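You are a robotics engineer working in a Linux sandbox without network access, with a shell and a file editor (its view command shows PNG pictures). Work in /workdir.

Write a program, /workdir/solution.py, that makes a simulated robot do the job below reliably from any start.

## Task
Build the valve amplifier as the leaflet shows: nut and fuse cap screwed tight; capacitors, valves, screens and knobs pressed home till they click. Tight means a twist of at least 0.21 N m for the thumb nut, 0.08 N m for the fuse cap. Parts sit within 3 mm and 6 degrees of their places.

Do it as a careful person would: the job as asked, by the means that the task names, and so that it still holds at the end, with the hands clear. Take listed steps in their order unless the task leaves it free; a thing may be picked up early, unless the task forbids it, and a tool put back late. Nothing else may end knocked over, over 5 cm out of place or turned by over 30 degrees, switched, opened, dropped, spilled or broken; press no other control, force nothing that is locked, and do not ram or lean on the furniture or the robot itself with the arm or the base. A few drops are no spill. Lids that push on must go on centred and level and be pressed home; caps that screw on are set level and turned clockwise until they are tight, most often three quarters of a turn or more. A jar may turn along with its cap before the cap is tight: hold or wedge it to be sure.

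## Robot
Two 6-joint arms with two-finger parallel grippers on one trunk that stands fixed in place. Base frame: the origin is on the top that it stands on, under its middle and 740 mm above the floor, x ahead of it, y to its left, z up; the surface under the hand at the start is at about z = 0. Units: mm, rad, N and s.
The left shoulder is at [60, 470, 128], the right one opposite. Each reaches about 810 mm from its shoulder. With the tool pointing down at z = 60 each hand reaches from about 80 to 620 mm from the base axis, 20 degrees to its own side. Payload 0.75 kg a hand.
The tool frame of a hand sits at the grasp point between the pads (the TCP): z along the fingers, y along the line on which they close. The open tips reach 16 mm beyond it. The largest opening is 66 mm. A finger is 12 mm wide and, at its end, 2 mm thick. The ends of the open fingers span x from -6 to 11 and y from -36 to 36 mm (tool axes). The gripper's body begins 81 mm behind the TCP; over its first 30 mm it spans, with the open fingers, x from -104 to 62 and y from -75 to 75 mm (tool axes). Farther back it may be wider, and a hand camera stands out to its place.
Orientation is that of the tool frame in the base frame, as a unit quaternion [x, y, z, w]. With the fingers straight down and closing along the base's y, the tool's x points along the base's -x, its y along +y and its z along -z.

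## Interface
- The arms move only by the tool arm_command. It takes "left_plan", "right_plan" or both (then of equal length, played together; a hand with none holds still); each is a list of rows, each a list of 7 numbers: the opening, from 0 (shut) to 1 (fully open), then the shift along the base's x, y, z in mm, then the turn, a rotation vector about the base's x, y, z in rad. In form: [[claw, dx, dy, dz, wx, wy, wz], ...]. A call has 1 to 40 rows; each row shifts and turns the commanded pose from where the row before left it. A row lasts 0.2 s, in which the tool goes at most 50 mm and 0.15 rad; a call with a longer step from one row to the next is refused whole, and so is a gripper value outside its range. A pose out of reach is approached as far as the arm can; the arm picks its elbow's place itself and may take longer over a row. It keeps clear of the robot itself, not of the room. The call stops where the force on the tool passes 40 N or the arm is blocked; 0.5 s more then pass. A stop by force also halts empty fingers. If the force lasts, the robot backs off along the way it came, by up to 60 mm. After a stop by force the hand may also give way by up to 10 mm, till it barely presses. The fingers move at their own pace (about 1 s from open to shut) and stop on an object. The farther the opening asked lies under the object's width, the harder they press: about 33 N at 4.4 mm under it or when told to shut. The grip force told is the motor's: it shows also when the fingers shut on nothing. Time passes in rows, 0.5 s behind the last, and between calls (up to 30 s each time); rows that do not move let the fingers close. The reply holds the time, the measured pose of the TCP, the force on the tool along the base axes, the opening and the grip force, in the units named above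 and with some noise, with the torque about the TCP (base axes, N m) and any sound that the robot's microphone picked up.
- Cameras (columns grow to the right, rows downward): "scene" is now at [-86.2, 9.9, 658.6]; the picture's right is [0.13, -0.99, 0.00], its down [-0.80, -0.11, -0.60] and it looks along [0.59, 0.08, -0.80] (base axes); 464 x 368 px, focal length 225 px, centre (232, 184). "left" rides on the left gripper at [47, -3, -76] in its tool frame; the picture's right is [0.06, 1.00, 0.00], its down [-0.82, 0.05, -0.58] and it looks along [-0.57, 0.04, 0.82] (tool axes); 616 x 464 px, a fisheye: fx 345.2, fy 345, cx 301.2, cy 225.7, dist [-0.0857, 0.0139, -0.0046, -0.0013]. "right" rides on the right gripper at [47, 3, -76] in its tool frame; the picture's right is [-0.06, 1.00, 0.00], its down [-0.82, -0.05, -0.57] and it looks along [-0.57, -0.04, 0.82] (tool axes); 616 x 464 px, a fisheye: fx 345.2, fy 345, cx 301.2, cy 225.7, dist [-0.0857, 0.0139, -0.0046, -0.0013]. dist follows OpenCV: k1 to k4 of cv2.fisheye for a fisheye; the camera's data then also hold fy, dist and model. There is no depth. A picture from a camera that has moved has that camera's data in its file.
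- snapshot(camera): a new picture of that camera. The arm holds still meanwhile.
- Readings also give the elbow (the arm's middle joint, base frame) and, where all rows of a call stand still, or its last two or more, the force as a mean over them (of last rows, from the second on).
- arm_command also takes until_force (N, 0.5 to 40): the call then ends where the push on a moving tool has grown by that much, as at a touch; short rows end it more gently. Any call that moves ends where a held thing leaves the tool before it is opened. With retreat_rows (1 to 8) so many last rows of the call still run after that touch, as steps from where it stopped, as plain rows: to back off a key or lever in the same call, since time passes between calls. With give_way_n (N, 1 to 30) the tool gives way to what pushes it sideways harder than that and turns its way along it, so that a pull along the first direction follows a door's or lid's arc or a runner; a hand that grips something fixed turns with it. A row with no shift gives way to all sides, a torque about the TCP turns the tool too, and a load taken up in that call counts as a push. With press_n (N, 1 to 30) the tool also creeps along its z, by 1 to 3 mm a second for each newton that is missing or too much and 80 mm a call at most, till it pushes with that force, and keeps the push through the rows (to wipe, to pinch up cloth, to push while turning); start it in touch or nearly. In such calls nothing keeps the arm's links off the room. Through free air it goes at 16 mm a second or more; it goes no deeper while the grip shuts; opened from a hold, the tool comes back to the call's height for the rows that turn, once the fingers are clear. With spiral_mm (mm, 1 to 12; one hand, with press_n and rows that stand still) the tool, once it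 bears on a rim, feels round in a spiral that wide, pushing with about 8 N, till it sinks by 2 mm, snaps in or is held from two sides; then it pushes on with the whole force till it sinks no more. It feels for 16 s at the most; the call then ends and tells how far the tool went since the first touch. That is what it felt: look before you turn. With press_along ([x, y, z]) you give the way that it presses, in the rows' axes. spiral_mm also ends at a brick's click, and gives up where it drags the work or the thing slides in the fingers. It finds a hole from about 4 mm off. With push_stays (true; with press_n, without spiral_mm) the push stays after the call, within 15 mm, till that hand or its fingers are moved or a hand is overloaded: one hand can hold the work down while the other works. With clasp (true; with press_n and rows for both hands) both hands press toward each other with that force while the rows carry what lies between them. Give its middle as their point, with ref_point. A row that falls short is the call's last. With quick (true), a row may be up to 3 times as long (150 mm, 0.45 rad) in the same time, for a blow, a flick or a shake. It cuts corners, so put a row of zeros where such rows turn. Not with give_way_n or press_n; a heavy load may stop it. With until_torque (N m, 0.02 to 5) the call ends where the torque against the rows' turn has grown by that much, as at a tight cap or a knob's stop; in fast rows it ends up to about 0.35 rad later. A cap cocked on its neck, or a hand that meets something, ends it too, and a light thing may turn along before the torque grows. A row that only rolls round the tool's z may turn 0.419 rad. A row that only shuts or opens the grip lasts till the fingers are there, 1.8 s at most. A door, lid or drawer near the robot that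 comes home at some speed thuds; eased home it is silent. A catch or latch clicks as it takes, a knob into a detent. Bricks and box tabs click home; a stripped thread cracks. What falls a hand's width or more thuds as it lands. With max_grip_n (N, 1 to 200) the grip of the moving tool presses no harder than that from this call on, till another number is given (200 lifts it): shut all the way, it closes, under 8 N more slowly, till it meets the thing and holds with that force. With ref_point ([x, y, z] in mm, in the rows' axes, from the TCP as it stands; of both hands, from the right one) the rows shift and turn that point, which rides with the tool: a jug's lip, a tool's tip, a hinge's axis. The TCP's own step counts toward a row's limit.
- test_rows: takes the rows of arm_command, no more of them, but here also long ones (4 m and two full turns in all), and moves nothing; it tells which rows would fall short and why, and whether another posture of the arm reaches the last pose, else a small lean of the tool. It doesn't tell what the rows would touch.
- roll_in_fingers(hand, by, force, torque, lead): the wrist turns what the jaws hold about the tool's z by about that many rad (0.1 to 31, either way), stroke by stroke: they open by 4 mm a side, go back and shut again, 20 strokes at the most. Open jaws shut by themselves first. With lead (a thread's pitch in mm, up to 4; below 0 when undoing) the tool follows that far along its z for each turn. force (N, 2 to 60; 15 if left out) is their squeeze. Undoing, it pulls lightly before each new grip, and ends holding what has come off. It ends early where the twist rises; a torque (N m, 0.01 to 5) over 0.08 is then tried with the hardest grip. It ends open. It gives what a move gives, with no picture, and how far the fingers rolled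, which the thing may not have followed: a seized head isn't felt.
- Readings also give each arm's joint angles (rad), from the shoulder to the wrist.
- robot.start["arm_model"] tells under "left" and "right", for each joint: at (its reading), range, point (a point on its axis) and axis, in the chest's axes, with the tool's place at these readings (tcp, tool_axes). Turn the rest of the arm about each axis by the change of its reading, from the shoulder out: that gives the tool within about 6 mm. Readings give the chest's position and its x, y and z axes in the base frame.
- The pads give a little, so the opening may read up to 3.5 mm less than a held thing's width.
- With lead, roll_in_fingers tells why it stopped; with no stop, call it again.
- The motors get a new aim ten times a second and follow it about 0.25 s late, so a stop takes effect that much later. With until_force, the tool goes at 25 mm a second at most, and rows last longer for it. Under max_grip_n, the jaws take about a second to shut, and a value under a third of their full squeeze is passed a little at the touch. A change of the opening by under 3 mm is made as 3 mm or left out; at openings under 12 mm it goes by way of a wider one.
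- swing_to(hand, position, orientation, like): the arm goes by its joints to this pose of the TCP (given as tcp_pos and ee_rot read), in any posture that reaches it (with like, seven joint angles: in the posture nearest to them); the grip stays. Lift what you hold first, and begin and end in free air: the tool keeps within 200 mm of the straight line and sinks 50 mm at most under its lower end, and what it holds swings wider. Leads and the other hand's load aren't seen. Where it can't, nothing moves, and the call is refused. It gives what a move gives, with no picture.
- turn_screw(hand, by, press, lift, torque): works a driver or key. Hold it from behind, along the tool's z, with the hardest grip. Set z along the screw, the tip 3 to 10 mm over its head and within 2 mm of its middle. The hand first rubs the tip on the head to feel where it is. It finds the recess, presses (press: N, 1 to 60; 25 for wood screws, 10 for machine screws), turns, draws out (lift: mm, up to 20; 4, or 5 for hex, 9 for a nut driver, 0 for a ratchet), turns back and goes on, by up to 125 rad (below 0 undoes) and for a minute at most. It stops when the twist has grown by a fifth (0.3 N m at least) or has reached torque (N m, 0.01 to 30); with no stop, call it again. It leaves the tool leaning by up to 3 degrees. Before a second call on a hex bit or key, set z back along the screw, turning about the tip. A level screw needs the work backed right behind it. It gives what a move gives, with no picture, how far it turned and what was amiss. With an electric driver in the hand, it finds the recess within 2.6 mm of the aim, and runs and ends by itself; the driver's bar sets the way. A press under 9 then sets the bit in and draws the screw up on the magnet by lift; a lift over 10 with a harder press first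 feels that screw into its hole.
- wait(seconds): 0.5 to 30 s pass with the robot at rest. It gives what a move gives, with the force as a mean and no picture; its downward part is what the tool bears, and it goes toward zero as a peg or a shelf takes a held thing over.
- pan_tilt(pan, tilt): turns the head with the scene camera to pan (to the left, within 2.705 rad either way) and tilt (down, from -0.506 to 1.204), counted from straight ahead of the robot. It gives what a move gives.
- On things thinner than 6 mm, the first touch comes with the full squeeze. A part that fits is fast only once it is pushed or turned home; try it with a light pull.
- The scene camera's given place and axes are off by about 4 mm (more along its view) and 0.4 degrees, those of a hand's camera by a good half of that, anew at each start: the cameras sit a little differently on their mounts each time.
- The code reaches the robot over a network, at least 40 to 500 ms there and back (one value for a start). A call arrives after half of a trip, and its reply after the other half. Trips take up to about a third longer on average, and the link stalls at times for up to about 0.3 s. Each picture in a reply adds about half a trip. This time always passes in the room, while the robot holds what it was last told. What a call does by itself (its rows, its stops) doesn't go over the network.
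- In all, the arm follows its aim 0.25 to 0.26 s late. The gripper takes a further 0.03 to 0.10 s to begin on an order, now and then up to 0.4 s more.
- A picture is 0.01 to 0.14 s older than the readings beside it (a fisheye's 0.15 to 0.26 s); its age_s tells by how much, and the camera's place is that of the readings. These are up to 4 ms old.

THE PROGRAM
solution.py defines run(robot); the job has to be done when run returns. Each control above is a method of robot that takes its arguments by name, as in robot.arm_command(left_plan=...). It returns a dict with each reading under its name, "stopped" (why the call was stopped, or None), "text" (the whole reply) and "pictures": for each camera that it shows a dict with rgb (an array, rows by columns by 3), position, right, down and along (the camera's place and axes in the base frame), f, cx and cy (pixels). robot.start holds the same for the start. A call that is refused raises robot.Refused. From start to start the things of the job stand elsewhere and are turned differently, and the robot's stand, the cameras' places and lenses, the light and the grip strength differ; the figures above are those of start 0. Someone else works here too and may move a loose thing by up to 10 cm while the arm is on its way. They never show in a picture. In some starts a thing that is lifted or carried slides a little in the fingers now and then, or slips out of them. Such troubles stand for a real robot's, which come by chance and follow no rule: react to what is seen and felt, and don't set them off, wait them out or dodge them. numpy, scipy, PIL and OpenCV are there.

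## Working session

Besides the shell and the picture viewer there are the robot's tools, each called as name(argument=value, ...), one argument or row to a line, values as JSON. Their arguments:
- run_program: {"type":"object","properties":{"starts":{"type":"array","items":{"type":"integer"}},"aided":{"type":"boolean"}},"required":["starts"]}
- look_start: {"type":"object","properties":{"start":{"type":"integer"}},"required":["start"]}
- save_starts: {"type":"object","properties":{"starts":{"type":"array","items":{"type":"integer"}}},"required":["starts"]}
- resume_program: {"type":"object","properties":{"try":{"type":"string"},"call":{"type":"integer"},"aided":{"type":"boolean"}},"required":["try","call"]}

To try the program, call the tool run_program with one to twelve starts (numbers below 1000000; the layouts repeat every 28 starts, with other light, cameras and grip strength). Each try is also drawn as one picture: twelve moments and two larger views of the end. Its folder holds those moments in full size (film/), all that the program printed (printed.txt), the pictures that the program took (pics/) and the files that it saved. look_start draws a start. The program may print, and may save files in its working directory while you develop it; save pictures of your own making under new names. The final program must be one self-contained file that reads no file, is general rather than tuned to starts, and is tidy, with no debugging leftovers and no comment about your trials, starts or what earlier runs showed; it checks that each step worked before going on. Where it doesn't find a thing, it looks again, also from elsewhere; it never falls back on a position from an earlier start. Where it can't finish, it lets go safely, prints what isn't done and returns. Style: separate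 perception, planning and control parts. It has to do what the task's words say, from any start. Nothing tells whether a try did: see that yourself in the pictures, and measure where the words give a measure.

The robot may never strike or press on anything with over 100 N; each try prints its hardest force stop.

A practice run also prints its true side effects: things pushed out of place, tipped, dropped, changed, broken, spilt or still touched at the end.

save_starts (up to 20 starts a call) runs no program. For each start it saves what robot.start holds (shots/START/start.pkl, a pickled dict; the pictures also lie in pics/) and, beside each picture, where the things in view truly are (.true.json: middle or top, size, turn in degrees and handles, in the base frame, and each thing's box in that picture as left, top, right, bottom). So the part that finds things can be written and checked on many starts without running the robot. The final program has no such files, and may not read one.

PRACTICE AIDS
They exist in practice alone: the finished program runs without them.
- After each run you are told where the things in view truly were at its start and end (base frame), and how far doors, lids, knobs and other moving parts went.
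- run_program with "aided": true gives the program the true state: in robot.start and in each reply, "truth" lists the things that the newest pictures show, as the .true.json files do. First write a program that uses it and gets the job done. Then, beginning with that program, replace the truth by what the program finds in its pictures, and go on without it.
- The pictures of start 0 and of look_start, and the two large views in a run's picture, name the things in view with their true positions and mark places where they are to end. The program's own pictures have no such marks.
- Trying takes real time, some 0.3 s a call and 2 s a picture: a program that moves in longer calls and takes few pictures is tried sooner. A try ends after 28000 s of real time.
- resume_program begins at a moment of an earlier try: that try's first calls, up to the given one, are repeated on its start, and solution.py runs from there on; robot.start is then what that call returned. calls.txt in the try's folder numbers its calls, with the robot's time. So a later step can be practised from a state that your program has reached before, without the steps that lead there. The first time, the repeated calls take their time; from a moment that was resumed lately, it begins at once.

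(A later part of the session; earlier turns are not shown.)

```bash
cd /workdir/dev; cat src/00_head* src/05_kit* src/06_parts* src/10_geometry* src/20_pictures*
```

```text
"""Builds the valve amplifier as its leaflet shows."""
import math
from dataclasses import dataclass, field
from functools import cached_property, lru_cache

import cv2
import numpy as np
from scipy.spatial.transform import Rotation


# =====================================================================================================
# The kit and the hands (mm). The chassis frame has x from V1 to V6, y towards the back, z up from the table.
# =====================================================================================================

DECK = 40.0
DECK_HALF = (160.0, 100.0)
RIM_TOP = 49.0
BOLT, BOLT_TOP, PAD_RADIUS = (-108.0, 60.0), 92.0, 30.5
FUSE_HOLDER, HOLDER_TOP = (117.5, 62.0), 58.0
VALVE_RINGS = {"V1": (-134.0, -6.0, 12.0, 14.9), "V2": (-80.0, -6.0, 9.4, 12.0), "V3": (-28.0, -6.0, 9.4, 12.0),
               "V4": (24.0, -6.0, 9.4, 12.0), "V5": (79.0, -6.0, 13.9, 16.9), "V6": (135.0, -6.0, 13.9, 16.9)}
CLIP_RINGS = {"C1": (-20.0, 62.0, 16.5), "C2": (45.0, 62.0, 16.5)}
DIALS, DIAL_RADIUS, SHAFT_TOP = {"GAIN": (-70.0, -66.0), "TONE": (0.0, -66.0), "LEVEL": (70.0, -66.0)}, 17.0, 52.0
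LEAFLET_SIZE, LEAFLET_LEAN = (420.0, 300.0), math.radians(30)

SIDES = ("left", "right")
MAX_GAP = 66.0
CAMERA_MOUNTS = {"left": ((-28.10, -26.45, 83.60), (47.0, -2.8, -75.75)),
                 "right": ((-26.88, -28.53, 90.17), (47.0, 2.8, -75.75))}

(PLAIN, WARM, WOOD, BLUE, GREEN, GREENISH, RED, REDDISH, ORANGE, YELLOW, BRASS, BAND, GREY, DARK, SHADE, LIT, SMOKY, SILVER,
 MIRROR, METAL, GLASS) = range(21)
STANDING, LYING, UPSIDE_DOWN = "standing", "lying", "upside down"


@dataclass(frozen=True)
class Kind:
    """A kind of part: a body of revolution that is built of cylinders (from, to, radius, look), foot first.

    Its sharp edges are the outlines of its walls (from, to, radius), of its rims (height, radius) and of a valve's dome.
    """

    name: str
    height: float
    radius: float
    key: int
    usually: str
    pieces: tuple
    walls: tuple = ()
    rims: tuple = ()
    upright: tuple = ()

    def guise(self, standing):
        """The look that it is first spotted by, and its pieces; a standing valve shows mainly its silvered dome."""
        return (SILVER, self.upright) if standing and self.upright else (self.key, self.pieces)


def valve(name, height, radius, colour, base, plate):
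    dome = height - 0.5 * radius
    return Kind(name, height, radius, colour, LYING,
                ((0, 16, base, colour), (2, 5, base + 0.05, BAND if colour == SMOKY else PLAIN), (16, height - 9, plate, SMOKY),
                 (height - 9, height - 3, plate, PLAIN), (18, height - 2, radius, GLASS)),
                ((0, 16, base), (14 + 0.7 * radius, height - radius, radius), (height - 9.5, height - 6, 0.8 * radius)),
                ((-0.5, 0.97 * base), (14 + 0.7 * radius, radius), (height - 9, 0.85 * radius)),
                ((0, 5, base, PLAIN), (5, 16, base, {GREEN: GREENISH, RED: REDDISH, SMOKY: SHADE}[colour]), (16, dome - 4, radius, PLAIN),
                 (dome - 1, dome + 1, 0.83 * radius, SILVER)))


def knob(name, colour):
    return Kind(name, 19.5, 11.6, colour, STANDING, ((0, 14.5, 11.6, SHADE), (14.5, 19.5, 11.5, colour), (19, 19.6, 2.5, LIT)),
                ((0, 19.5, 11.5),), ((1.5, 11.4), (13.9, 11.5), (19.7, 10.4)))


TRANSFORMER = Kind("ring transformer", 30, 29, ORANGE, STANDING,
                   ((0, 30, 28.4, ORANGE), (10, 20, 29, PLAIN), (-0.1, 30.1, 3.1, SHADE)),
                   ((4, 26, 28.4), (0, 30, 20)), ((29.5, 3.4), (11.2, 29), (19.5, 28.5), (28.5, 27.5)))
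DISC = Kind("clamp disc", 11, 24, GREY, STANDING, ((0, 3, 24, METAL), (3, 11, 10.8, METAL), (-0.1, 11.1, 3.1, SHADE)),
            ((0, 3, 24), (3, 11, 10.6)), ((2.5, 23.9), (11, 10.6), (10.6, 3.4)))
NUT = Kind("thumb nut", 14, 14, YELLOW, STANDING, ((0, 14, 13.8, BRASS), (-0.1, 14.1, 2.8, SHADE)),
           ((0, 14, 13.8),), ((3.8, 13.5), (14.7, 13.3), (14.7, 3.2)))
FUSE = Kind("fuse", 32, 3.2, GREY, STANDING, ((0, 32, 3.15, METAL), (6, 26, 3.2, GREY)),
            ((0, 32, 3.15),), ((1, 3.15), (7, 3.15), (26, 3.15), (32.5, 3.15)))
FUSE_CAP = Kind("fuse cap", 27, 11, SMOKY, STANDING, ((0, 27, 11, DARK), (26, 27.1, 7.3, GREY)),
                ((0, 27, 11),), ((1.5, 11), (27, 10.3), (27, 7.1)))
CAPACITOR = Kind("capacitor", 46, 15, BLUE, LYING, ((0, 45.6, 15, BLUE), (45, 46, 12, METAL)),
                 ((0, 46, 15),), ((0.5, 15), (46, 14), (46.3, 11.7)))
SCREEN = Kind("valve screen", 52, 14.5, GREY, LYING, ((0, 52, 14.5, METAL), (-0.1, 1, 12.5, DARK), (51, 52.1, 4.5, DARK)),
              ((0, 52, 14.5),), ((1, 14.5), (0, 12.5), (52, 14.5), (52, 5.4)))
GREEN_VALVE = valve("green valve", 46, 10, GREEN, 9.0, 6.0)
RED_VALVE = valve("red valve", 62, 13, RED, 11.4, 7.5)
BLACK_VALVE = valve("black valve", 80, 15.5, SMOKY, 13.4, 9.5)
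RED_KNOB, BLUE_KNOB, YELLOW_KNOB = knob("red knob", RED), knob("blue knob", BLUE), knob("yellow knob", YELLOW)
FUSE_STAND = Kind("fuse stand", 36, 15, GREY, STANDING,
                  ((0, 14.9, 15, PLAIN), (14, 15, 14, MIRROR), (15, 35.5, 3.2, PLAIN), (35.5, 36, 3.15, GREY)),
                  ((0, 15, 15), (15, 36, 3.15)), ((0, 15), (15, 15), (30, 3.15), (36, 3.15)))
STAND_TOP, FUSE_IN_STAND = 15.0, 4.0
EMPTY_STAND = Kind("empty fuse stand", STAND_TOP, 15, PLAIN, STANDING, ())
TUBES = (CAPACITOR, SCREEN)
KIT = {TRANSFORMER: 1, DISC: 1, NUT: 1, FUSE_STAND: 1, FUSE_CAP: 1, CAPACITOR: 2, GREEN_VALVE: 3, SCREEN: 3,
       RED_VALVE: 1, BLACK_VALVE: 2, RED_KNOB: 1, BLUE_KNOB: 1, YELLOW_KNOB: 1}


@dataclass(eq=False)
class Part:
    """A part's pose, with how well it fits the pictures, how much of it they show and how sure its way round is."""

    kind: Kind
    foot: np.ndarray
    axis: np.ndarray
    fit: float = 0.0
    view: float = 0.0
    way_round: float = 0.0

    @property
    def middle(self):
        return self.foot + self.axis * self.kind.height / 2

    @property
    def state(self):
        return STANDING if self.axis[2] > 0.7 else UPSIDE_DOWN if self.axis[2] < -0.7 else LYING

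    @property
    def heading(self):
        return math.atan2(self.axis[1], self.axis[0])

    @property
    def level(self):
        """The height of what it rests on."""
        return self.middle[2] - (self.kind.radius if self.state == LYING else self.kind.height / 2)

    @property
    def top(self):
        return 2 * self.middle[2] - self.level

    @property
    def core(self):
        """Points along its axis that lie a radius or more from its ends."""
        return self.middle + np.linspace(-1, 1, 5)[:, None] * self.axis * max(self.kind.height / 2 - self.kind.radius, 0)

    @property
    def frame(self):
        """A frame at its foot with z along its axis; if it lies, x points straight down."""
        first, second = square_to(self.axis)
        return pose(np.column_stack([second, -first, self.axis]), self.foot)

    def reversed(self):
        return Part(self.kind, self.foot + self.axis * self.kind.height, -self.axis, self.fit, self.view, -self.way_round)

    def cylinders(self):
        """Rows of middle, axis, radius and half height."""
        kind = self.kind
        pieces = kind.pieces if kind in (DISC, FUSE_STAND) else [(0, kind.height, kind.radius, PLAIN)]
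        return [(*(self.foot + self.axis * (low + high) / 2), *self.axis, radius, (high - low) / 2) for low, high, radius, _ in pieces]


SLIDE, PRESS, SCREW = "slide", "press", "screw"


@dataclass(frozen=True)
class Seat:
    """A step of the leaflet: a part's place on the chassis, and the heights of its foot on the way there.

    Above `clear` it is free to move sideways, at `entry` it meets the narrow fit, and at `home` it is to stay.
    """

    name: str
    kind: Kind
    at: tuple
    clear: float
    entry: float
    home: float
    way: str
    torque: float = 0.0

    def frame(self, chassis, height):
        return shifted(chassis, chassis[:3, :3] @ [*self.at[:2], height])


STEPS = (
    Seat("transformer", TRANSFORMER, BOLT, BOLT_TOP, BOLT_TOP, DECK, SLIDE),
    Seat("clamp disc", DISC, BOLT, BOLT_TOP, BOLT_TOP, DECK + 30, SLIDE),
    Seat("thumb nut", NUT, BOLT, BOLT_TOP, BOLT_TOP, DECK + 41, SCREW, 0.21),
    Seat("fuse", FUSE, FUSE_HOLDER, HOLDER_TOP, HOLDER_TOP, DECK, SLIDE),
    Seat("fuse cap", FUSE_CAP, FUSE_HOLDER, DECK + 32, HOLDER_TOP, DECK + 10, SCREW, 0.08),
    *(Seat(name, CAPACITOR, CLIP_RINGS[name], RIM_TOP, RIM_TOP, DECK, PRESS) for name in ("C1", "C2")),
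    *(Seat(name, GREEN_VALVE, VALVE_RINGS[name], RIM_TOP, RIM_TOP, DECK, PRESS) for name in ("V2", "V3", "V4")),
    *(Seat("screen " + name, SCREEN, VALVE_RINGS[name], DECK + 46, RIM_TOP, DECK, PRESS) for name in ("V2", "V3", "V4")),
    Seat("V1", RED_VALVE, VALVE_RINGS["V1"], RIM_TOP, RIM_TOP, DECK, PRESS),
    *(Seat(name, BLACK_VALVE, VALVE_RINGS[name], RIM_TOP, RIM_TOP, DECK, PRESS) for name in ("V5", "V6")),
    *(Seat(name, kind, DIALS[name], SHAFT_TOP, SHAFT_TOP, DECK + 1, PRESS)
      for name, kind in (("GAIN", RED_KNOB), ("TONE", BLUE_KNOB), ("LEVEL", YELLOW_KNOB))))


# =====================================================================================================
# Geometry
# =====================================================================================================

UP = np.array([0.0, 0.0, 1.0])


def unit(v):
    return v / np.maximum(np.linalg.norm(v, axis=-1, keepdims=True), 1e-12)


def heading(angle):
    return np.array([math.cos(angle), math.sin(angle), 0.0])


def rotation(vector):
    return cv2.Rodrigues(np.asarray(vector, float))[0]


def rotation_vector(matrix):
    return Rotation.from_matrix(matrix).as_rotvec()


def turn_between(a, b):
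    """The rotation vector that takes the unit vector a to the unit vector b."""
    axis = np.cross(a, b)
    return unit(axis) * math.atan2(np.linalg.norm(axis), a @ b)


def pose(rot=None, place=(0, 0, 0)):
    result = np.eye(4)
    if rot is not None:
        result[:3, :3] = rot
    result[:3, 3] = place
    return result


def inverse(frame):
    return pose(frame[:3, :3].T, -frame[:3, :3].T @ frame[:3, 3])


def carry(frame, points):
    return np.asarray(points, float) @ frame[:3, :3].T + frame[:3, 3]


def nudged(frame, step):
    """The frame shifted by step[:3] and turned about its own origin by step[3:], both in the outer axes."""
    return pose(rotation(step[3:]) @ frame[:3, :3], frame[:3, 3] + step[:3])


def shifted(frames, shift):
    result = frames.copy()
    result[..., :3, 3] += shift
    return result


def step_between(start, end):
    return np.r_[end[:3, 3] - start[:3, 3], rotation_vector(end[:3, :3] @ start[:3, :3].T)]


def square_to(axis):
    """Two unit vectors at right angles to the axis and to each other."""
    first = unit(np.cross(axis, [1.0, 0, 0] if abs(axis[2]) > 0.7 else UP))
    return first, np.cross(axis, first)


def hand_turn(azimuth, lean=0.0):
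    """Tool axes with the fingers down, the camera's side towards the azimuth, the tips leant that way."""
    side = heading(azimuth)
    x = side * math.cos(lean) + UP * math.sin(lean)
    z = side * math.sin(lean) - UP * math.cos(lean)
    return np.column_stack([x, np.cross(z, x), z])


class Kinematics:
    """An arm of ideal build: its six joint angles and its tool pose."""

    UPPER_ARM = (59.55, 300.0)
    FOREARM = 300.0
    HAND = 199.7
    LOW = np.array([-3.05, -1.81, 0.035, -3.05, -1.83, -3.05])
    HIGH = np.array([3.05, 1.22, 3.10, 3.05, 2.199, 3.05])
    FLANGE = np.array([[0, 0, 1.0], [0, 1, 0], [-1, 0, 0]])

    def __init__(self, side):
        self.sign = 1 if side == "left" else -1
        self.shoulder = np.array([60.0, 470.0 * self.sign, 128.0])

    def chain(self, q):
        """The tool pose, with a point on each joint's axis and the axes."""
        s = self.sign
        axes = np.array([[0, 0, -s], [0, 1, 0], [0, 1, 0], [-s, 0, 0], [0, 1, 0], [-s, 0, 0]], float)
        links = ([0, 0, 0], [self.UPPER_ARM[0], 0, self.UPPER_ARM[1]], [self.FOREARM, 0, 0],
                 [0, 0, 0], [0, 0, 0], [self.HAND, 0, 0])
        rot, place, points = np.eye(3), self.shoulder, np.zeros((6, 3))
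        for i, angle in enumerate(q - np.array([0, 0, math.pi / 2, 0, 0, 0])):
            turn = rotation(axes[i] * angle)
            points[i], axes[i] = place, rot @ axes[i]
            rot = rot @ turn
            place = place + rot @ links[i]
        return pose(rot @ self.FLANGE, place), points, axes

    def forward(self, q):
        return self.chain(q)[0]

    def refine(self, q, place):
        """Sharpens coarse joint readings by the finer reading of the tool's place."""
        tool, points, axes = self.chain(q)
        slopes = np.cross(axes, tool[:3, 3] - points)
        return q + slopes @ np.linalg.solve(slopes.T @ slopes + 150 ** 2 * np.eye(3), place - tool[:3, 3])

    def wrist(self, tools):
        return tools[..., :3, 3] - self.HAND * tools[..., :3, 2] - self.shoulder

    def solve(self, tools):
        """The joint angles for tool poses, elbow up and wrist unflipped; NaN where they are too far."""
        x, y, z = np.moveaxis(self.wrist(tools), -1, 0)
        upper, span = math.hypot(*self.UPPER_ARM), np.sqrt(x * x + y * y + z * z)
        span = np.where((100 < span) & (span < upper + self.FOREARM), span, np.nan)
        bend, azimuth = math.atan2(*self.UPPER_ARM), np.arctan2(y, x)
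        q2 = np.arctan2(np.hypot(x, y), z) - np.arccos((upper ** 2 + span ** 2 - self.FOREARM ** 2) / (2 * upper * span)) - bend
        q3 = math.pi - np.arccos((upper ** 2 + self.FOREARM ** 2 - span ** 2) / (2 * upper * self.FOREARM)) + bend
        c, s, level, rise = np.cos(azimuth), np.sin(azimuth), np.sin(q2 + q3), np.cos(q2 + q3)
        forearm = np.array([[c * level, s * level, rise], [-s, c, 0 * c], [-c * rise, -s * rise, level]])
        m = np.moveaxis(forearm, (0, 1), (-2, -1)) @ tools[..., :3, :3] @ self.FLANGE.T
        roll, spin = np.arctan2(m[..., 1, 0], -m[..., 2, 0]), np.arctan2(m[..., 0, 1], m[..., 0, 2])
        pitch = np.arccos(np.clip(m[..., 0, 0], -1, 1))
        return np.stack([-self.sign * azimuth, q2, q3, -self.sign * roll, pitch, -self.sign * spin], -1)

    def ease(self, tools):
        """How many rad the poses leave to spare from every limit and from a straight wrist or elbow; below 0: too few."""
        q, wrist = self.solve(tools), self.wrist(tools)
        spare = np.minimum(q - self.LOW - [0.17, 0.17, 0.46, 0.17, 2.18, 0.17], self.HIGH - q - [0.17, 0.1, 0.1, 0.17, 0.12, 0.17])
        return np.nan_to_num(np.minimum(spare.min(-1), np.hypot(wrist[..., 0], wrist[..., 1]) / 110 - 1), nan=-1.0)

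    def weight_torques(self, tool, points, axes):
        """What the links' weight asks of each joint, in N m."""
        masses = ((0.3 * points[1] + 0.7 * points[2], 0.79, 2), (0.6 * points[2] + 0.4 * points[4], 0.74, 3),
                  (0.55 * points[4] + 0.45 * tool[:3, 3], 0.75, 6))
        torques = np.zeros(6)
        for place, mass, joints in masses:
            arm = (place - points[:joints]) * 9.81e-3 * mass
            torques[:joints] += axes[:joints, 1] * arm[:, 0] - axes[:joints, 0] * arm[:, 1]
        return torques


# =====================================================================================================
# Perception: pictures
# =====================================================================================================

FINGER_EDGES = np.array([[[9.0, 3.4, 13.5], [16.0, 17.6, -21.0]],       # front; y counts from the gripping face
                         [[7.0, -0.1, 15.7], [0.5, -0.1, 15.8]],        # tip
                         [[-2.5, 0.2, 12.3], [-22.0, 5.35, -45.0]]])    # back
FINGER_OUTLINE = np.array([[8.6, -0.1, 15.7], [-1.3, -0.1, 15.8], [-12.8, 2.9, -18.0], [-24.3, 5.9, -51.7],
                           [-30.0, 3.0, -80.0], [10.0, 45.0, -80.0], [30.0, 36.0, -51.0], [29.5, 20.0, -49.5],
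                           [16.0, 17.6, -21.0], [8.6, 2.5, 15.7]])


class Picture:
    """A camera's picture, with the camera's pose in the base frame as well as it is known."""

    def __init__(self, data, place=None, balance=1.0):
        self.rgb = np.ascontiguousarray(data["rgb"], np.uint8)
        if place is None:
            u, _, v = np.linalg.svd(np.column_stack([data["right"], data["down"], data["along"]]))
            place = pose(u @ v, data["position"])
        self.place, self.balance = place, np.float32(balance)
        self.taken = None
        self.focal = np.array([data["f"], data.get("fy", data["f"])], float)
        self.centre = np.array([data["cx"], data["cy"]], float)
        self.lens = np.array(data["dist"], float) if data.get("model") == "fisheye" else None
        self.blocked = np.zeros(self.rgb.shape[:2], np.uint8)
        if self.lens is not None:
            self.blocked[:] = 1
            cv2.circle(self.blocked, tuple(self.centre.astype(int)), int(0.885 * self.focal[0]), 0, -1)

    @property
    def eye(self):
        return self.place[:3, 3]

    @property
    @lru_cache(maxsize=1)
    def smooth(self):
        return cv2.GaussianBlur(self.rgb.astype(np.float32) * self.balance, (0, 0), 0.8) + 8

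    @cached_property
    def margin(self):
        """The blocked pixels, with those near them and near the border."""
        return cv2.dilate(self.blocked, np.ones((41, 41)), borderType=cv2.BORDER_CONSTANT, borderValue=1)

    def bent(self, angle):
        a, k = angle * angle, self.lens
        return angle * (1 + a * (k[0] + a * (k[1] + a * (k[2] + a * k[3]))))

    def pixels(self, local):
        """Where points given in the camera's axes show."""
        if self.lens is None:
            return local[..., :2] / np.maximum(local[..., 2:], 1e-3) * self.focal + self.centre
        off = np.hypot(local[..., 0], local[..., 1]) + 1e-9
        angle = np.arctan2(off, local[..., 2])
        radius = self.bent(np.minimum(angle, 1.2)) + np.maximum(angle - 1.2, 0)
        return local[..., :2] * (radius / off)[..., None] * self.focal + self.centre

    def project(self, points, place=None):
        place = self.place if place is None else place
        return self.pixels((points - place[:3, 3]) @ place[:3, :3])

    def rays(self, pixels):
        flat = (np.asarray(pixels, float) - self.centre) / self.focal
        if self.lens is None:
            return unit(np.concatenate([flat, np.ones_like(flat[..., :1])], -1)) @ self.place[:3, :3].T
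        radius = np.linalg.norm(flat, axis=-1, keepdims=True) + 1e-12
        angles = np.linspace(0, 1.25, 500)
        angle = np.interp(radius, self.bent(angles), angles)
        return np.concatenate([flat * np.sin(angle) / radius, np.cos(angle)], -1) @ self.place[:3, :3].T

    def on_level(self, pixels, height):
        """The points at that height which the pixels show."""
        rays = self.rays(pixels)
        return self.eye + rays * (height - self.eye[2]) / np.minimum(rays[..., 2:], -0.02)

    def sees(self, points, blocked=None):
        return sample(self.blocked if blocked is None else blocked, self.project(points), 1) == 0

    def block_fingers(self, tool, gap):
        for side in (-1, 1):
            ring = (FINGER_OUTLINE + [0, gap / 2, 0]) * [1, side, 1]
            dense = np.concatenate([np.linspace(a, b, 6) for a, b in zip(ring, np.roll(ring, -1, 0))])
            outline = np.round(self.project(carry(tool, dense))).astype(np.int32)
            cv2.fillPoly(self.blocked, [outline], 1)
            cv2.polylines(self.blocked, [outline], True, 1, 5)

    def behind(self, cylinders):
        """The blocked pixels, with those that these cylinders cover."""
        blocked = self.blocked.copy()
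        angles = np.arange(12)[:, None] * math.pi / 6
        for *middle, ax, ay, az, radius, half in cylinders:
            axis = np.array([ax, ay, az])
            first, second = square_to(axis)
            ring = middle + (radius + 1.5) * (np.cos(angles) * first + np.sin(angles) * second)
            corners = self.project(np.r_[ring + axis * half, ring - axis * half])
            cv2.fillConvexPoly(blocked, cv2.convexHull(np.round(corners).astype(np.int32)), 1)
        return blocked


def sample(image, pixels, outside=0):
    """The image's values at pixel positions of any shape."""
    flat = np.asarray(pixels, np.float32).reshape(-1, 2)
    count = len(flat)
    rows = np.zeros((count // 1024 + 1, 1024, 2), np.float32)
    rows.reshape(-1, 2)[:count] = flat
    kind = cv2.INTER_NEAREST if image.dtype == np.uint8 else cv2.INTER_LINEAR
    values = cv2.remap(image, rows, None, kind, borderValue=(outside,) * 4)
    return values.reshape((-1,) + image.shape[2:])[:count].reshape(pixels.shape[:-1] + image.shape[2:])


def blueness(picture):
    return np.log(picture.smooth[..., 2] / picture.smooth[..., 0])


def white_balance(picture, points):
    """Colour gains that bring the wood, which shows at most of these points, to its usual tone."""
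    points = points[picture.sees(points)]
    tint = np.percentile(sample(blueness(picture), picture.project(points)), 35) + 0.67 if len(points) > 10 else 0.0
    return np.exp(tint * np.array([0.55, 0, -0.55]))


class Scan:
    """Short lines across the edges that a model predicts, on which the real edges are looked for."""

    STEP = 0.25

    def __init__(self, pixels, along, towards, reach, blocked):
        across = unit(np.stack([-along[:, 1], along[:, 0]], 1))
        self.across = across * np.where((across * towards).sum(1) < 0, -1, 1)[:, None]
        self.pixels = pixels
        self.offsets = np.arange(-reach, reach + 0.01, self.STEP)
        self.free = sample(blocked, self.line(0), 1) == 0

    def line(self, shift):
        return self.pixels[:, None] + (self.offsets + shift)[None, :, None] * self.across[:, None]

    def rise(self, image, width=0.75):
        return sample(image, self.line(width)) - sample(image, self.line(-width))

    def ridge(self, image):
        return sample(image, self.line(0)) - (sample(image, self.line(-2)) + sample(image, self.line(2))) / 2

    def peaks(self, response, least):
        """The best place on each line, and whether it is a clear peak in free view."""
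        best = np.where(self.free, response, -np.inf).argmax(1)
        rows, inner = np.arange(len(best)), np.clip(best, 1, len(self.offsets) - 2)
        good = (best == inner) & (response[rows, best] > least) & self.free[rows, inner - 1] & self.free[rows, inner + 1]
        return self.pixels + self.offsets[best][:, None] * self.across, good


def robust_fit(misses, start, spread, tolerance, rounds=4):
    """Minimises misses(x), in pixels and with outliers, near x = 0; returns x and the data's information."""
    x = np.array(start, float)
    for _ in range(rounds):
        miss = misses(x)
        slopes = np.array([(misses(x + d) - miss) / d.sum() for d in np.diag(np.minimum(spread, 1) * 1e-3)])
        weighted = slopes / (1 + (miss / tolerance) ** 2) / tolerance ** 2
        information = weighted @ slopes.T
        x -= np.linalg.solve(information + np.diag(spread ** -2.0), weighted @ miss + x / spread ** 2)
    return x, information


def camera_seat(pictures, mount):
    """Where a hand's camera truly sits, from the outline of the open fingers in several of its pictures."""
    image, picture = sum(p.smooth.max(-1) / np.median(p.smooth.max(-1)) for p in pictures) / len(pictures), pictures[0]
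    points, along, outward = [], [], []
    for side in (-1, 1):
        for (a, b), out in zip(FINGER_EDGES, ([1, 0, 0], [0, -1, 0], [0, -1, 0])):
            count = 8 if np.linalg.norm(b - a) < 10 else 16
            points += list((np.linspace(a, b, count) + [0, MAX_GAP / 2, 0]) * [1, side, 1])
            along += [unit(b - a) * [1, side, 1]] * count
            outward += [np.array(out) * [1, side, 1]] * count
    points, along, outward = np.array(points), np.array(along), np.array(outward)
    shift, spread = np.zeros(6), np.array([2.0] * 3 + [0.002] * 3)
    for reach in (26, 14, 7, 4, 2):
        place = nudged(mount, shift)
        pixels = picture.project(points, place)
        scan = Scan(pixels, picture.project(points + 0.1 * along, place) - pixels,
                    picture.project(points + 0.1 * outward, place) - pixels, reach, np.zeros_like(picture.blocked))
        found, good = scan.peaks(scan.rise(image), 0.03)
        shift, _ = robust_fit(lambda x: ((picture.project(points, nudged(mount, x)) - found) * scan.across).sum(1)[good],
                              shift, spread, max(0.5, reach / 4))
    return nudged(mount, shift) if good.mean() > 0.5 else None


def climb(score, guesses, spread, rounds=4, count=480):
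    """Random search: keeps the best guesses and scatters new ones ever closer around them."""
    random = np.random.default_rng(0)
    for _ in range(rounds):
        best = guesses[np.argsort(-score(guesses))[:3 + count // 50]]
        guesses = np.r_[best, np.resize(best, (count, len(spread))) + random.normal(size=(count, len(spread))) * spread]
        spread = spread * 0.45
    scores = score(guesses)
    return guesses[scores.argmax()], scores.max()
```

```bash
cd /workdir/dev; cat src/30_room* src/32_moves*
```

```text
# =====================================================================================================
# Planning: clearance, paths and views
# =====================================================================================================

FINGER_BALLS = np.array([(x, y, z, r) for xs, y, z, r in (
    ((-4.5, 7.5), 1.3, 14.5, 1.5), ((-3.5, 7.5), 2.6, 8.0, 2.6), ((-3.0, 7.5), 4.3, 0.0, 4.0), ((-5.0, 8.0), 6.8, -10.0, 6.0),
    ((-7.0, 8.0), 10.5, -24.0, 8.5), ((-10.0, 9.0), 15.0, -40.0, 12.0), ((-15.0, 15.0), 18.0, -60.0, 15.0)) for x in xs])
BODY_BALLS = np.array([(x, y, -91.0, 19.0) for x in (-14, 9) for y in (-60, -30, 0, 30, 60)]
                      + [(50, 0, -83, 13), (33, 0, -86, 10), (-86, -10, -117, 26), (-86, 10, -117, 26), (-50, 0, -120, 22),
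                         (-5, 0, -125, 35), (-5, 0, -170, 40), (0, 0, -205, 42)])
NO_BALLS = np.zeros((0, 4))


def hand_balls(gap, load=NO_BALLS):
    """Balls (centre, radius) in the tool frame that fill the hand and what it holds."""
    finger = FINGER_BALLS + [0, gap / 2, 0, 0]
    return np.r_[finger, finger * [1, -1, 1, 1], BODY_BALLS, load]


def corner_distance(sideways, lengthways):
    """The signed distance from a prism, given those from its outline and from its ends."""
    return np.sqrt(np.maximum(sideways, 0) ** 2 + np.maximum(lengthways, 0) ** 2) + np.minimum(np.maximum(sideways, lengthways), 0)


class Room:
    """What the arms have to keep clear of."""

    CELL = 5.0
    CORNER = np.array([-100.0, -900.0])
    CLUTTER_HEIGHT = 95.0
    ROBOT_POSTS = [(0, 0, 54, 50), (0, 0, 45, 105), (-8, 0, 28, 700),
                   (60, 470, 105, 25), (60, 470, 70, 150), (60, -470, 105, 25), (60, -470, 70, 150)]

    def __init__(self, calibration, leaflet):
        self.calibration, self.leaflet = calibration, leaflet
        self.parts, self.filled = [], []
        steps = np.meshgrid(np.arange(180), np.arange(380), [0], indexing="ij")
        self.cells = np.stack(steps, -1)[:, :, 0] * self.CELL + np.r_[self.CORNER, 0]
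        self.bare = np.zeros(self.cells.shape[:2], bool)
        self.to_clutter = np.full(self.bare.shape, -50.0, np.float32)

    def update_clutter(self):
        """Whatever place was neither seen bare nor is taken by a known thing may hold someone else's things."""
        self.bare |= self.from_known(self.cells + 8 * UP, self.cylinders()) < 14
        clutter = cv2.morphologyEx(np.uint8(~self.bare), cv2.MORPH_OPEN, np.ones((3, 3)))
        outside, inside = (cv2.distanceTransform(mask, cv2.DIST_L2, 5) for mask in (1 - clutter, clutter))
        self.to_clutter = (outside - inside) * np.float32(self.CELL)

    @property
    def seated(self):
        return [Part(seat.kind, seat.frame(self.calibration.chassis, seat.home)[:3, 3], UP) for seat in self.filled]

    def cylinders(self, without=None):
        """Rows of middle, axis, radius and half height for the robot's posts, the chassis's fittings and the parts."""
        fittings = ([(*BOLT, 3, BOLT_TOP), (*FUSE_HOLDER, 7, HOLDER_TOP)] + [(*at, 3, SHAFT_TOP) for at in DIALS.values()]
                    + [(x, y, r + 1, RIM_TOP) for x, y, *_, r in (*VALVE_RINGS.values(), *CLIP_RINGS.values())])
        rows = [(x, y, top / 2, *UP, r, top / 2) for x, y, r, top in self.ROBOT_POSTS]
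        rows += [(*carry(self.calibration.chassis, [x, y, top / 2]), *UP, r, top / 2) for x, y, r, top in fittings]
        rows += [row for part in (*self.parts, *self.seated) if part is not without for row in part.cylinders()]
        return np.array(rows)

    def from_furniture(self, points):
        """Distances from the chassis's box and the leaflet's wedge."""
        box = np.abs(carry(inverse(self.calibration.chassis), points)) - [*DECK_HALF, DECK]
        x, y, z = np.moveaxis(carry(inverse(self.leaflet), points), -1, 0)
        face = np.maximum(z * math.sin(LEAFLET_LEAN) - x * math.cos(LEAFLET_LEAN), z - LEAFLET_SIZE[1] * math.cos(LEAFLET_LEAN))
        return np.minimum(corner_distance(corner_distance(box[..., 0], box[..., 1]), box[..., 2]),
                          corner_distance(np.abs(y) - LEAFLET_SIZE[0] / 2, face))

    def from_clutter(self, points):
        sideways = sample(self.to_clutter, ((points[..., :2] - self.CORNER) / self.CELL)[..., ::-1], -50)
        return corner_distance(sideways, points[..., 2] - self.CLUTTER_HEIGHT)

    def from_known(self, points, cylinders):
        if points.size > 30000:
            return np.concatenate([self.from_known(half, cylinders) for half in np.array_split(points.reshape(-1, 3), 2)]).reshape(points.shape[:-1])
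        flat, cylinders = points.reshape(-1, 3).astype(np.float32), cylinders.astype(np.float32)
        middles, axes = cylinders[:, :3], cylinders[:, 3:6]
        along = flat @ axes.T - (middles * axes).sum(1)
        squared = (flat ** 2).sum(1)[:, None] - 2 * flat @ middles.T + (middles ** 2).sum(1) - along ** 2
        near = corner_distance(np.sqrt(np.maximum(squared, 0)) - cylinders[:, 6], np.abs(along) - cylinders[:, 7]).min(1)
        return np.minimum(near, self.from_furniture(flat)).reshape(points.shape[:-1])

    def distances(self, points, cylinders):
        """How far points lie from the nearest thing that stands on the table."""
        return np.minimum(self.from_known(points, cylinders), self.from_clutter(points))

    def clearances(self, tools, balls, cylinders):
        """For each tool pose and each ball, its clearance from things and its height over the table."""
        centres = balls[:, :3] @ np.swapaxes(tools[..., :3, :3], -1, -2) + tools[..., None, :3, 3]
        return self.distances(centres, cylinders) - balls[:, 3], centres[..., 2] - balls[:, 3]

    def least_clearance(self, tools, balls, cylinders):
        return np.minimum(*self.clearances(tools, balls, cylinders)).min(-1)

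    def in_work_area(self, points):
        """Which points lie over the part of the table where this job's things can be."""
        free = [np.hypot(points[..., 0] - x, points[..., 1] - y) > radius for x, y, radius, _ in self.ROBOT_POSTS]
        return (np.all(free, 0) & (np.abs(points[..., 0] - 360) < 360) & (self.from_furniture(points) > 0)
                & (np.abs(carry(inverse(self.leaflet), points)[..., 1]) < 570))

    def hidden(self, eye, points):
        """Which points the chassis or the leaflet hide from an eye."""
        steps = (eye - points)[..., None, :] * np.array([0.03, 0.07, 0.12, 0.2, 0.3, 0.45, 0.6, 0.8])[:, None]
        return (self.from_furniture(points[..., None, :] + steps) < 0).any(-1)


def travel_time(start, end):
    """Roughly how many seconds a move between two postures takes."""
    change = np.abs(end - start)
    return np.maximum(2.0 * change[..., :3].max(-1), 1.4 * change[..., 3:].max(-1))


def transit(room, arm, start, end, balls, margin=22.0):
    """Postures that lead from one to another, with the arm raised no more than needed to keep clear on the way."""
    share = np.linspace(0, 1, 5 + int(6 * travel_time(start, end)))
    cylinders, best = room.cylinders(), None
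    for lift, ramp in [(0.0, 1)] + [(lift, ramp) for lift in (0.08, 0.16, 0.25, 0.35, 0.5, 0.7) for ramp in (0.3, 0.1)]:
        hump = np.sin(np.clip(np.minimum(share, 1 - share) / ramp, 0, 1) * math.pi / 2)
        progress = np.clip(1.2 * share - 0.1, 0, 1) if ramp == 0.1 else share
        path = start + progress[:, None] * (end - start) + hump[:, None] * lift * np.array([0, -1, 0.3, 0, 0.4, 0])
        path = np.clip(path, np.minimum(arm.LOW + 0.1, np.minimum(start, end)), np.maximum(arm.HIGH - 0.1, np.maximum(start, end)))
        tools = np.array([arm.forward(q) for q in path])
        clear = room.least_clearance(tools, balls, cylinders)
        from_ends = [np.linalg.norm(tools[:, :3, 3] - tools[i, :3, 3], axis=1) for i in (0, -1)]
        wanted = np.minimum(margin, np.minimum(clear[0] + 0.2 * from_ends[0], clear[-1] + 0.2 * from_ends[1]) - 2)
        lack = (wanted - clear).max()
        if best is None or lack < best[0] - 1:
            best = lack, path
        if lack <= 0:
            break
    return best[1][1:]


class ViewPlanner:
    """Picks the hand-camera views that tell most about the arms' errors or about the unseen table."""

    def __init__(self, room, side, template):
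        self.room, self.side, self.template = room, side, template
        arm, mount = room.calibration.arms[side], room.calibration.mount(side)
        random = np.random.default_rng(0)
        tools = np.array([pose(rotation(heading(towards) * lean) @ hand_turn(out * arm.sign + math.pi + spin),
                               arm.shoulder * [1, 1, 0] + heading(out * arm.sign) * far + UP * height)
                          for out, far, height, spin, towards, lean in random.uniform(
                              [-1.55, 170, 160, -2.2, 0, 0], [0.5, 640, 250, 2.2, 2 * math.pi, 0.85], (3500, 6))])
        x, y, z = carry(inverse(room.leaflet), tools[:, :3, 3]).T
        self.tools = tools[(arm.ease(tools) > 0) & (np.abs(y) < 560) & (x < z * math.tan(LEAFLET_LEAN) - 110)]
        self.postures, self.cameras = arm.solve(self.tools), self.tools @ mount
        self.unused = np.ones(len(self.tools), bool)
        self.refresh()

    def refresh(self):
        self.clear = self.room.least_clearance(self.tools, hand_balls(MAX_GAP), self.room.cylinders())

    def sight(self, points, farthest):
        """Which views see which points from near and steeply enough."""
        rows = []
        for cameras in np.array_split(self.cameras, 20):
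            rays = points - cameras[:, None, :3, 3]
            distance = np.linalg.norm(rays, axis=-1)
            free = sample(self.template.margin, self.template.pixels(rays @ cameras[:, :3, :3]), 1) == 0
            rows.append(free & (distance < farthest) & (rays[..., 2] < -0.55 * distance))
        return np.concatenate(rows)

    def choose(self, gains, now, least_clear):
        value = np.where(self.unused & (self.clear > least_clear), gains / (4 + travel_time(now, self.postures)), -1)
        index = value.argmax()
        self.unused[index] = False
        return index if value[index] > 0 else None

    def for_calibration(self, now):
        model = self.room.calibration
        rings = MARKS.points[MARKS.kinds != MARKS.BORDER][::12]
        share = self.sight(carry(model.chassis, np.r_[rings, MARKS.points[MARKS.owners == "edge"][::5]]), 520).mean(1)
        if sum(sighting[0] == self.side for sighting in model.sightings) < 2:
            return self.choose(share ** 4 * (share > 0.2), now, 55)
        gains = np.zeros(len(share))
        for i in np.flatnonzero(share > min(0.4, 0.6 * share.max())):
            gains[i] = model.worth(self.side, self.postures[i]) ** 2
        return self.choose(gains, now, 35)

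    def coverage(self, points):
        """Which views show which points of the table well."""
        sight = self.sight(points, 400)
        views, spots = np.nonzero(sight & (self.room.from_furniture(points) < 90))
        sight[views, spots] = ~self.room.hidden(self.cameras[views, :3, 3], points[spots])
        return sight


# =====================================================================================================
# Planning: grips, and the way of a part to its seat
# =====================================================================================================

# For each kind: the width that the fingers meet, the height of their tips in a grip from above, and that of a slanted grip.
HOLDS = {TRANSFORMER: (58, 6, 15), DISC: (21.6, 4.8, 8), NUT: (28, 3.5, 7), FUSE: (6.3, 20, 25), FUSE_CAP: (22, 9, 15),
         CAPACITOR: (30, 20, 28), SCREEN: (29, 25, 31), GREEN_VALVE: (20, 19, 30), RED_VALVE: (26, 29, 38),
         BLACK_VALVE: (31, 40, 47), RED_KNOB: (23, 7, 11), BLUE_KNOB: (23, 7, 11), YELLOW_KNOB: (23, 7, 11)}
TIP, TIP_EDGES, PAD = 16.0, np.array([-6.0, 11.0]), np.array([3.0, 0.0, 9.5])
UPRIGHT_SLANTS, RAISING_SLANTS = (0, 10, -10, 20, -20, 28, -28), (36, 43, 50, -48, -55, -61)
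RELAYING_SLANTS = (75, -75, 90, -90, 105, -105, 128, -128, 142, -142)
SPINS = np.array([pose(rotation(UP * angle)) for angle in np.arange(48) * math.pi / 24])


class Grip:
    """How a part sits in the fingers: they close across its axis, and slant by so many degrees from it."""

    def __init__(self, kind, slant):
        self.kind, self.slant = kind, slant
        self.width, tips, height = HOLDS[kind]
        turn = hand_turn(0, math.radians(slant))
        place = -turn @ (PAD * [kind not in (NUT, FUSE_CAP), 1, 1])
        corners = place + TIP * turn[:, 2] + TIP_EDGES[:, None] * turn[:, 0]
        if slant in UPRIGHT_SLANTS:
            place[2] += tips - corners[:, 2].min()
        else:
            beyond = max((np.sign(slant) * corners[:, 0]).max() - kind.radius + 2.5, 0)
            place += [-np.sign(slant) * beyond, 0, height]
        self.tool = pose(turn, place)

    @property
    def load(self):
        """Balls in the tool frame that fill the part."""
        kind = self.kind
        heights = np.linspace(0.3 * min(kind.radius, kind.height), kind.height - 0.3 * min(kind.radius, kind.height), 4)
        if kind.height > 1.5 * kind.radius:
            centres, radius = heights[:, None] * UP, kind.radius
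        else:
            radius = kind.height / 2 + 1
            centres = (kind.radius - radius + 2) * SPINS[::6, :3, 0] + UP * kind.height / 2
        return np.c_[carry(inverse(self.tool), centres), np.full(len(centres), radius)]


def lowest_tip(tool):
    """The height of the lowest corner of the fingertips."""
    return tool[2, 3] + TIP * tool[2, 2] + (TIP_EDGES * tool[2, 0]).min()


def payload(part):
    """What the fingers take of a find."""
    return Part(FUSE, part.foot + UP * FUSE_IN_STAND, UP) if part.kind is FUSE_STAND else part


def aligned(tool, held, foot, axis):
    """The pose near that of the tool which puts the part held in it on this foot and axis."""
    frame = tool @ held
    return nudged(frame, np.r_[foot - frame[:3, 3], turn_between(frame[:3, 2], axis)]) @ inverse(held)


def free_roll(room, arm, tool):
    """The angles of the last joint between which the hand can roll from this pose: back first, then forth."""
    angles = np.arange(-60, 61) * 0.1
    tools = tool @ np.array([pose(rotation(UP * angle)) for angle in angles])
    spin = arm.solve(tool)[5] - arm.sign * angles
    free = (room.least_clearance(tools, BODY_BALLS, room.cylinders()) > 10) & (np.abs(spin) < 2.75)
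    return spin[60 - np.argmin(np.r_[free[59::-1], False])], spin[60 + np.argmin(np.r_[free[61:], False])]


@dataclass
class Stance:
    """Where a hand stands to take or leave a part, and how far it opens there."""

    tool: np.ndarray
    opening: float


@dataclass
class Move:
    """One carry of a part, to its seat or to a stop on the table."""

    side: str
    grip: Grip
    take: Stance
    leave: Stance
    stop: Part
    cost: float


class MovePlanner:
    """Finds the safest chain of carries from where a part is to its seat, with stops on the table to change the grip or the hand."""

    HOVER, STOP_COST = 50.0, 14.0

    def __init__(self, room, part, seat):
        self.room, self.seat = room, seat
        self.part = payload(part)
        self.cylinders = room.cylinders(without=part)

    def finger_costs(self, tools, grip):
        """For each tool pose, the cost and size of the opening that best keeps the fingers off the neighbours."""
        openings, costs = np.minimum(grip.width + np.array([16, 10, 6]), MAX_GAP), []
        for opening, extra in zip(openings, (0, 1, 3)):
            things, table = self.room.clearances(tools, hand_balls(opening)[:2 * len(FINGER_BALLS)], self.cylinders)
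            near = things.min(-1)
            costs.append(np.where((near > -3) & (table.min(-1) > 1), extra + 0.5 * np.maximum(4 - near, 0) ** 2, np.inf))
        return np.min(costs, 0), openings[np.argmin(costs, 0)]

    def rate(self, arm, grip, frames, rise, in_the_open=False):
        """For each frame of the part, the cost of the best stance, its tool pose and its opening."""
        tools = frames[:, None] @ SPINS[::4 if in_the_open else 1] @ grip.tool
        roll = np.abs(tools[..., 2, 1])
        usable = (tools[..., 2, 2] < (-0.55 if grip.slant > 0 else -0.45)) & (roll < (0.01 if in_the_open else 0.51))
        ease = np.full(usable.shape, -1.0)
        ease[usable] = np.minimum(arm.ease(tools[usable]), arm.ease(shifted(tools[usable], UP * rise)) + 0.05)
        usable = ease > 0
        costs, openings = np.full(usable.shape, np.inf), np.full(usable.shape, min(grip.width + 24, MAX_GAP), float)
        if usable.any():
            q, chosen = arm.solve(tools[usable]), tools[usable]
            things, table = self.room.clearances(chosen, BODY_BALLS, self.cylinders)
            body = np.minimum(things.min(-1), table.min(-1))
            costs[usable] = (np.where(body > 7, 0.04 * np.maximum(22 - body, 0) ** 2, np.inf) + 25 * np.maximum(0.25 - ease[usable], 0)
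                             + 40 * roll[usable] ** 2 + 5 * roll[usable] + np.abs(q) @ [0, 0, 0, 0.5, 0, 0.4] + 4 * np.maximum(0.8 - q[:, 4], 0))
            if not in_the_open:
                extra, openings[usable] = self.finger_costs(chosen, grip)
                costs[usable] += extra
        best = np.arange(len(frames)), costs.argmin(1)
        return costs[best], tools[best], openings[best]

    def stops(self, count, lying):
        """Poses of the part at free places of the table that lie near its way."""
        spots = self.room.cells[::8, ::8].reshape(-1, 3)
        spots = spots[self.room.in_work_area(spots)]
        kind = self.part.kind
        free = self.room.distances(spots + UP * 10, self.cylinders) - (kind.height / 2 if lying else kind.radius)
        target = self.seat.frame(self.room.calibration.chassis, 0)[:3, 3]
        detour = np.linalg.norm(spots - self.part.middle, axis=1) + np.linalg.norm(spots - target, axis=1)
        order = np.argsort(detour + 6 * np.maximum(60 - free, 0))
        order = order[free[order] > 22][:count]
        extras = 0.004 * detour[order] + 0.1 * np.maximum(50 - free[order], 0)
        if not lying:
            return [Part(kind, spot, UP) for spot in spots[order]], extras
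        axes = SPINS[::6, :3, 0]
        return ([Part(kind, spot + UP * kind.radius - axis * kind.height / 2, axis) for spot in spots[order] for axis in axes],
                np.repeat(extras, len(axes)))

    def search(self, slants, stops, extras, shunned):
        """The first carry of the cheapest chain over these stops, or None."""
        start, end = self.part.frame, self.seat.frame(self.room.calibration.chassis, self.seat.home)
        between = np.array([stop.frame for stop in stops]).reshape(-1, 4, 4)
        holds, rated = [(side, Grip(self.part.kind, slant)) for side in SIDES for slant in slants], []
        for side, grip in holds:
            arm = self.room.calibration.arms[side]
            here = self.rate(arm, grip, start[None], self.HOVER)
            there = self.rate(arm, grip, end[None], self.seat.clear - self.seat.home + 15)
            here[0][0] += 12 * shunned.count((side, grip.slant))
            there[0][0] += 0.004 * grip.slant ** 2 + 0.25 * abs(grip.slant)
            if grip.slant not in ((0,) if self.seat.way == SCREW else UPRIGHT_SLANTS):
                there[0][0] = np.inf
            rated.append([np.concatenate(v) for v in zip(here, there, self.rate(arm, grip, between, self.HOVER, True))])
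        costs = np.array([cost for cost, _, _ in rated])
        to_go = np.r_[np.inf, 0.0, np.full(len(stops), np.inf)]
        for _ in range(3):
            onward = (costs + to_go).min(1)
            to_go[2:] = (costs[:, 2:] + onward[:, None]).min(0) + self.STOP_COST + extras
        totals = costs[:, :1] + costs + to_go
        hold, node = np.unravel_index(totals.argmin(), totals.shape)
        if not np.isfinite(totals[hold, node]):
            return None
        take, leave = (Stance(rated[hold][1][i], rated[hold][2][i]) for i in (0, node))
        return Move(*holds[hold], take, leave, stops[node - 2] if node > 1 else None, totals[hold, node])

    def plan(self, shunned=()):
        """The next carry; grips (side, slant) that have failed are shunned."""
        best = self.search(UPRIGHT_SLANTS, [], np.zeros(0), shunned)
        if (best is None or best.cost > 1.5 * self.STOP_COST) and self.part.kind is not FUSE:
            best = self.search(UPRIGHT_SLANTS + RAISING_SLANTS, *self.stops(90, False), shunned)
        if best is None or best.cost > 5.5 * self.STOP_COST:
            (standing, a), (lying, b) = self.stops(40, False), self.stops(25, True)
            wider = self.search(UPRIGHT_SLANTS + RAISING_SLANTS + RELAYING_SLANTS, standing + lying, np.r_[a, b], shunned)
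            best = min(filter(None, (best, wider)), key=lambda move: move.cost, default=None)
        return best
```

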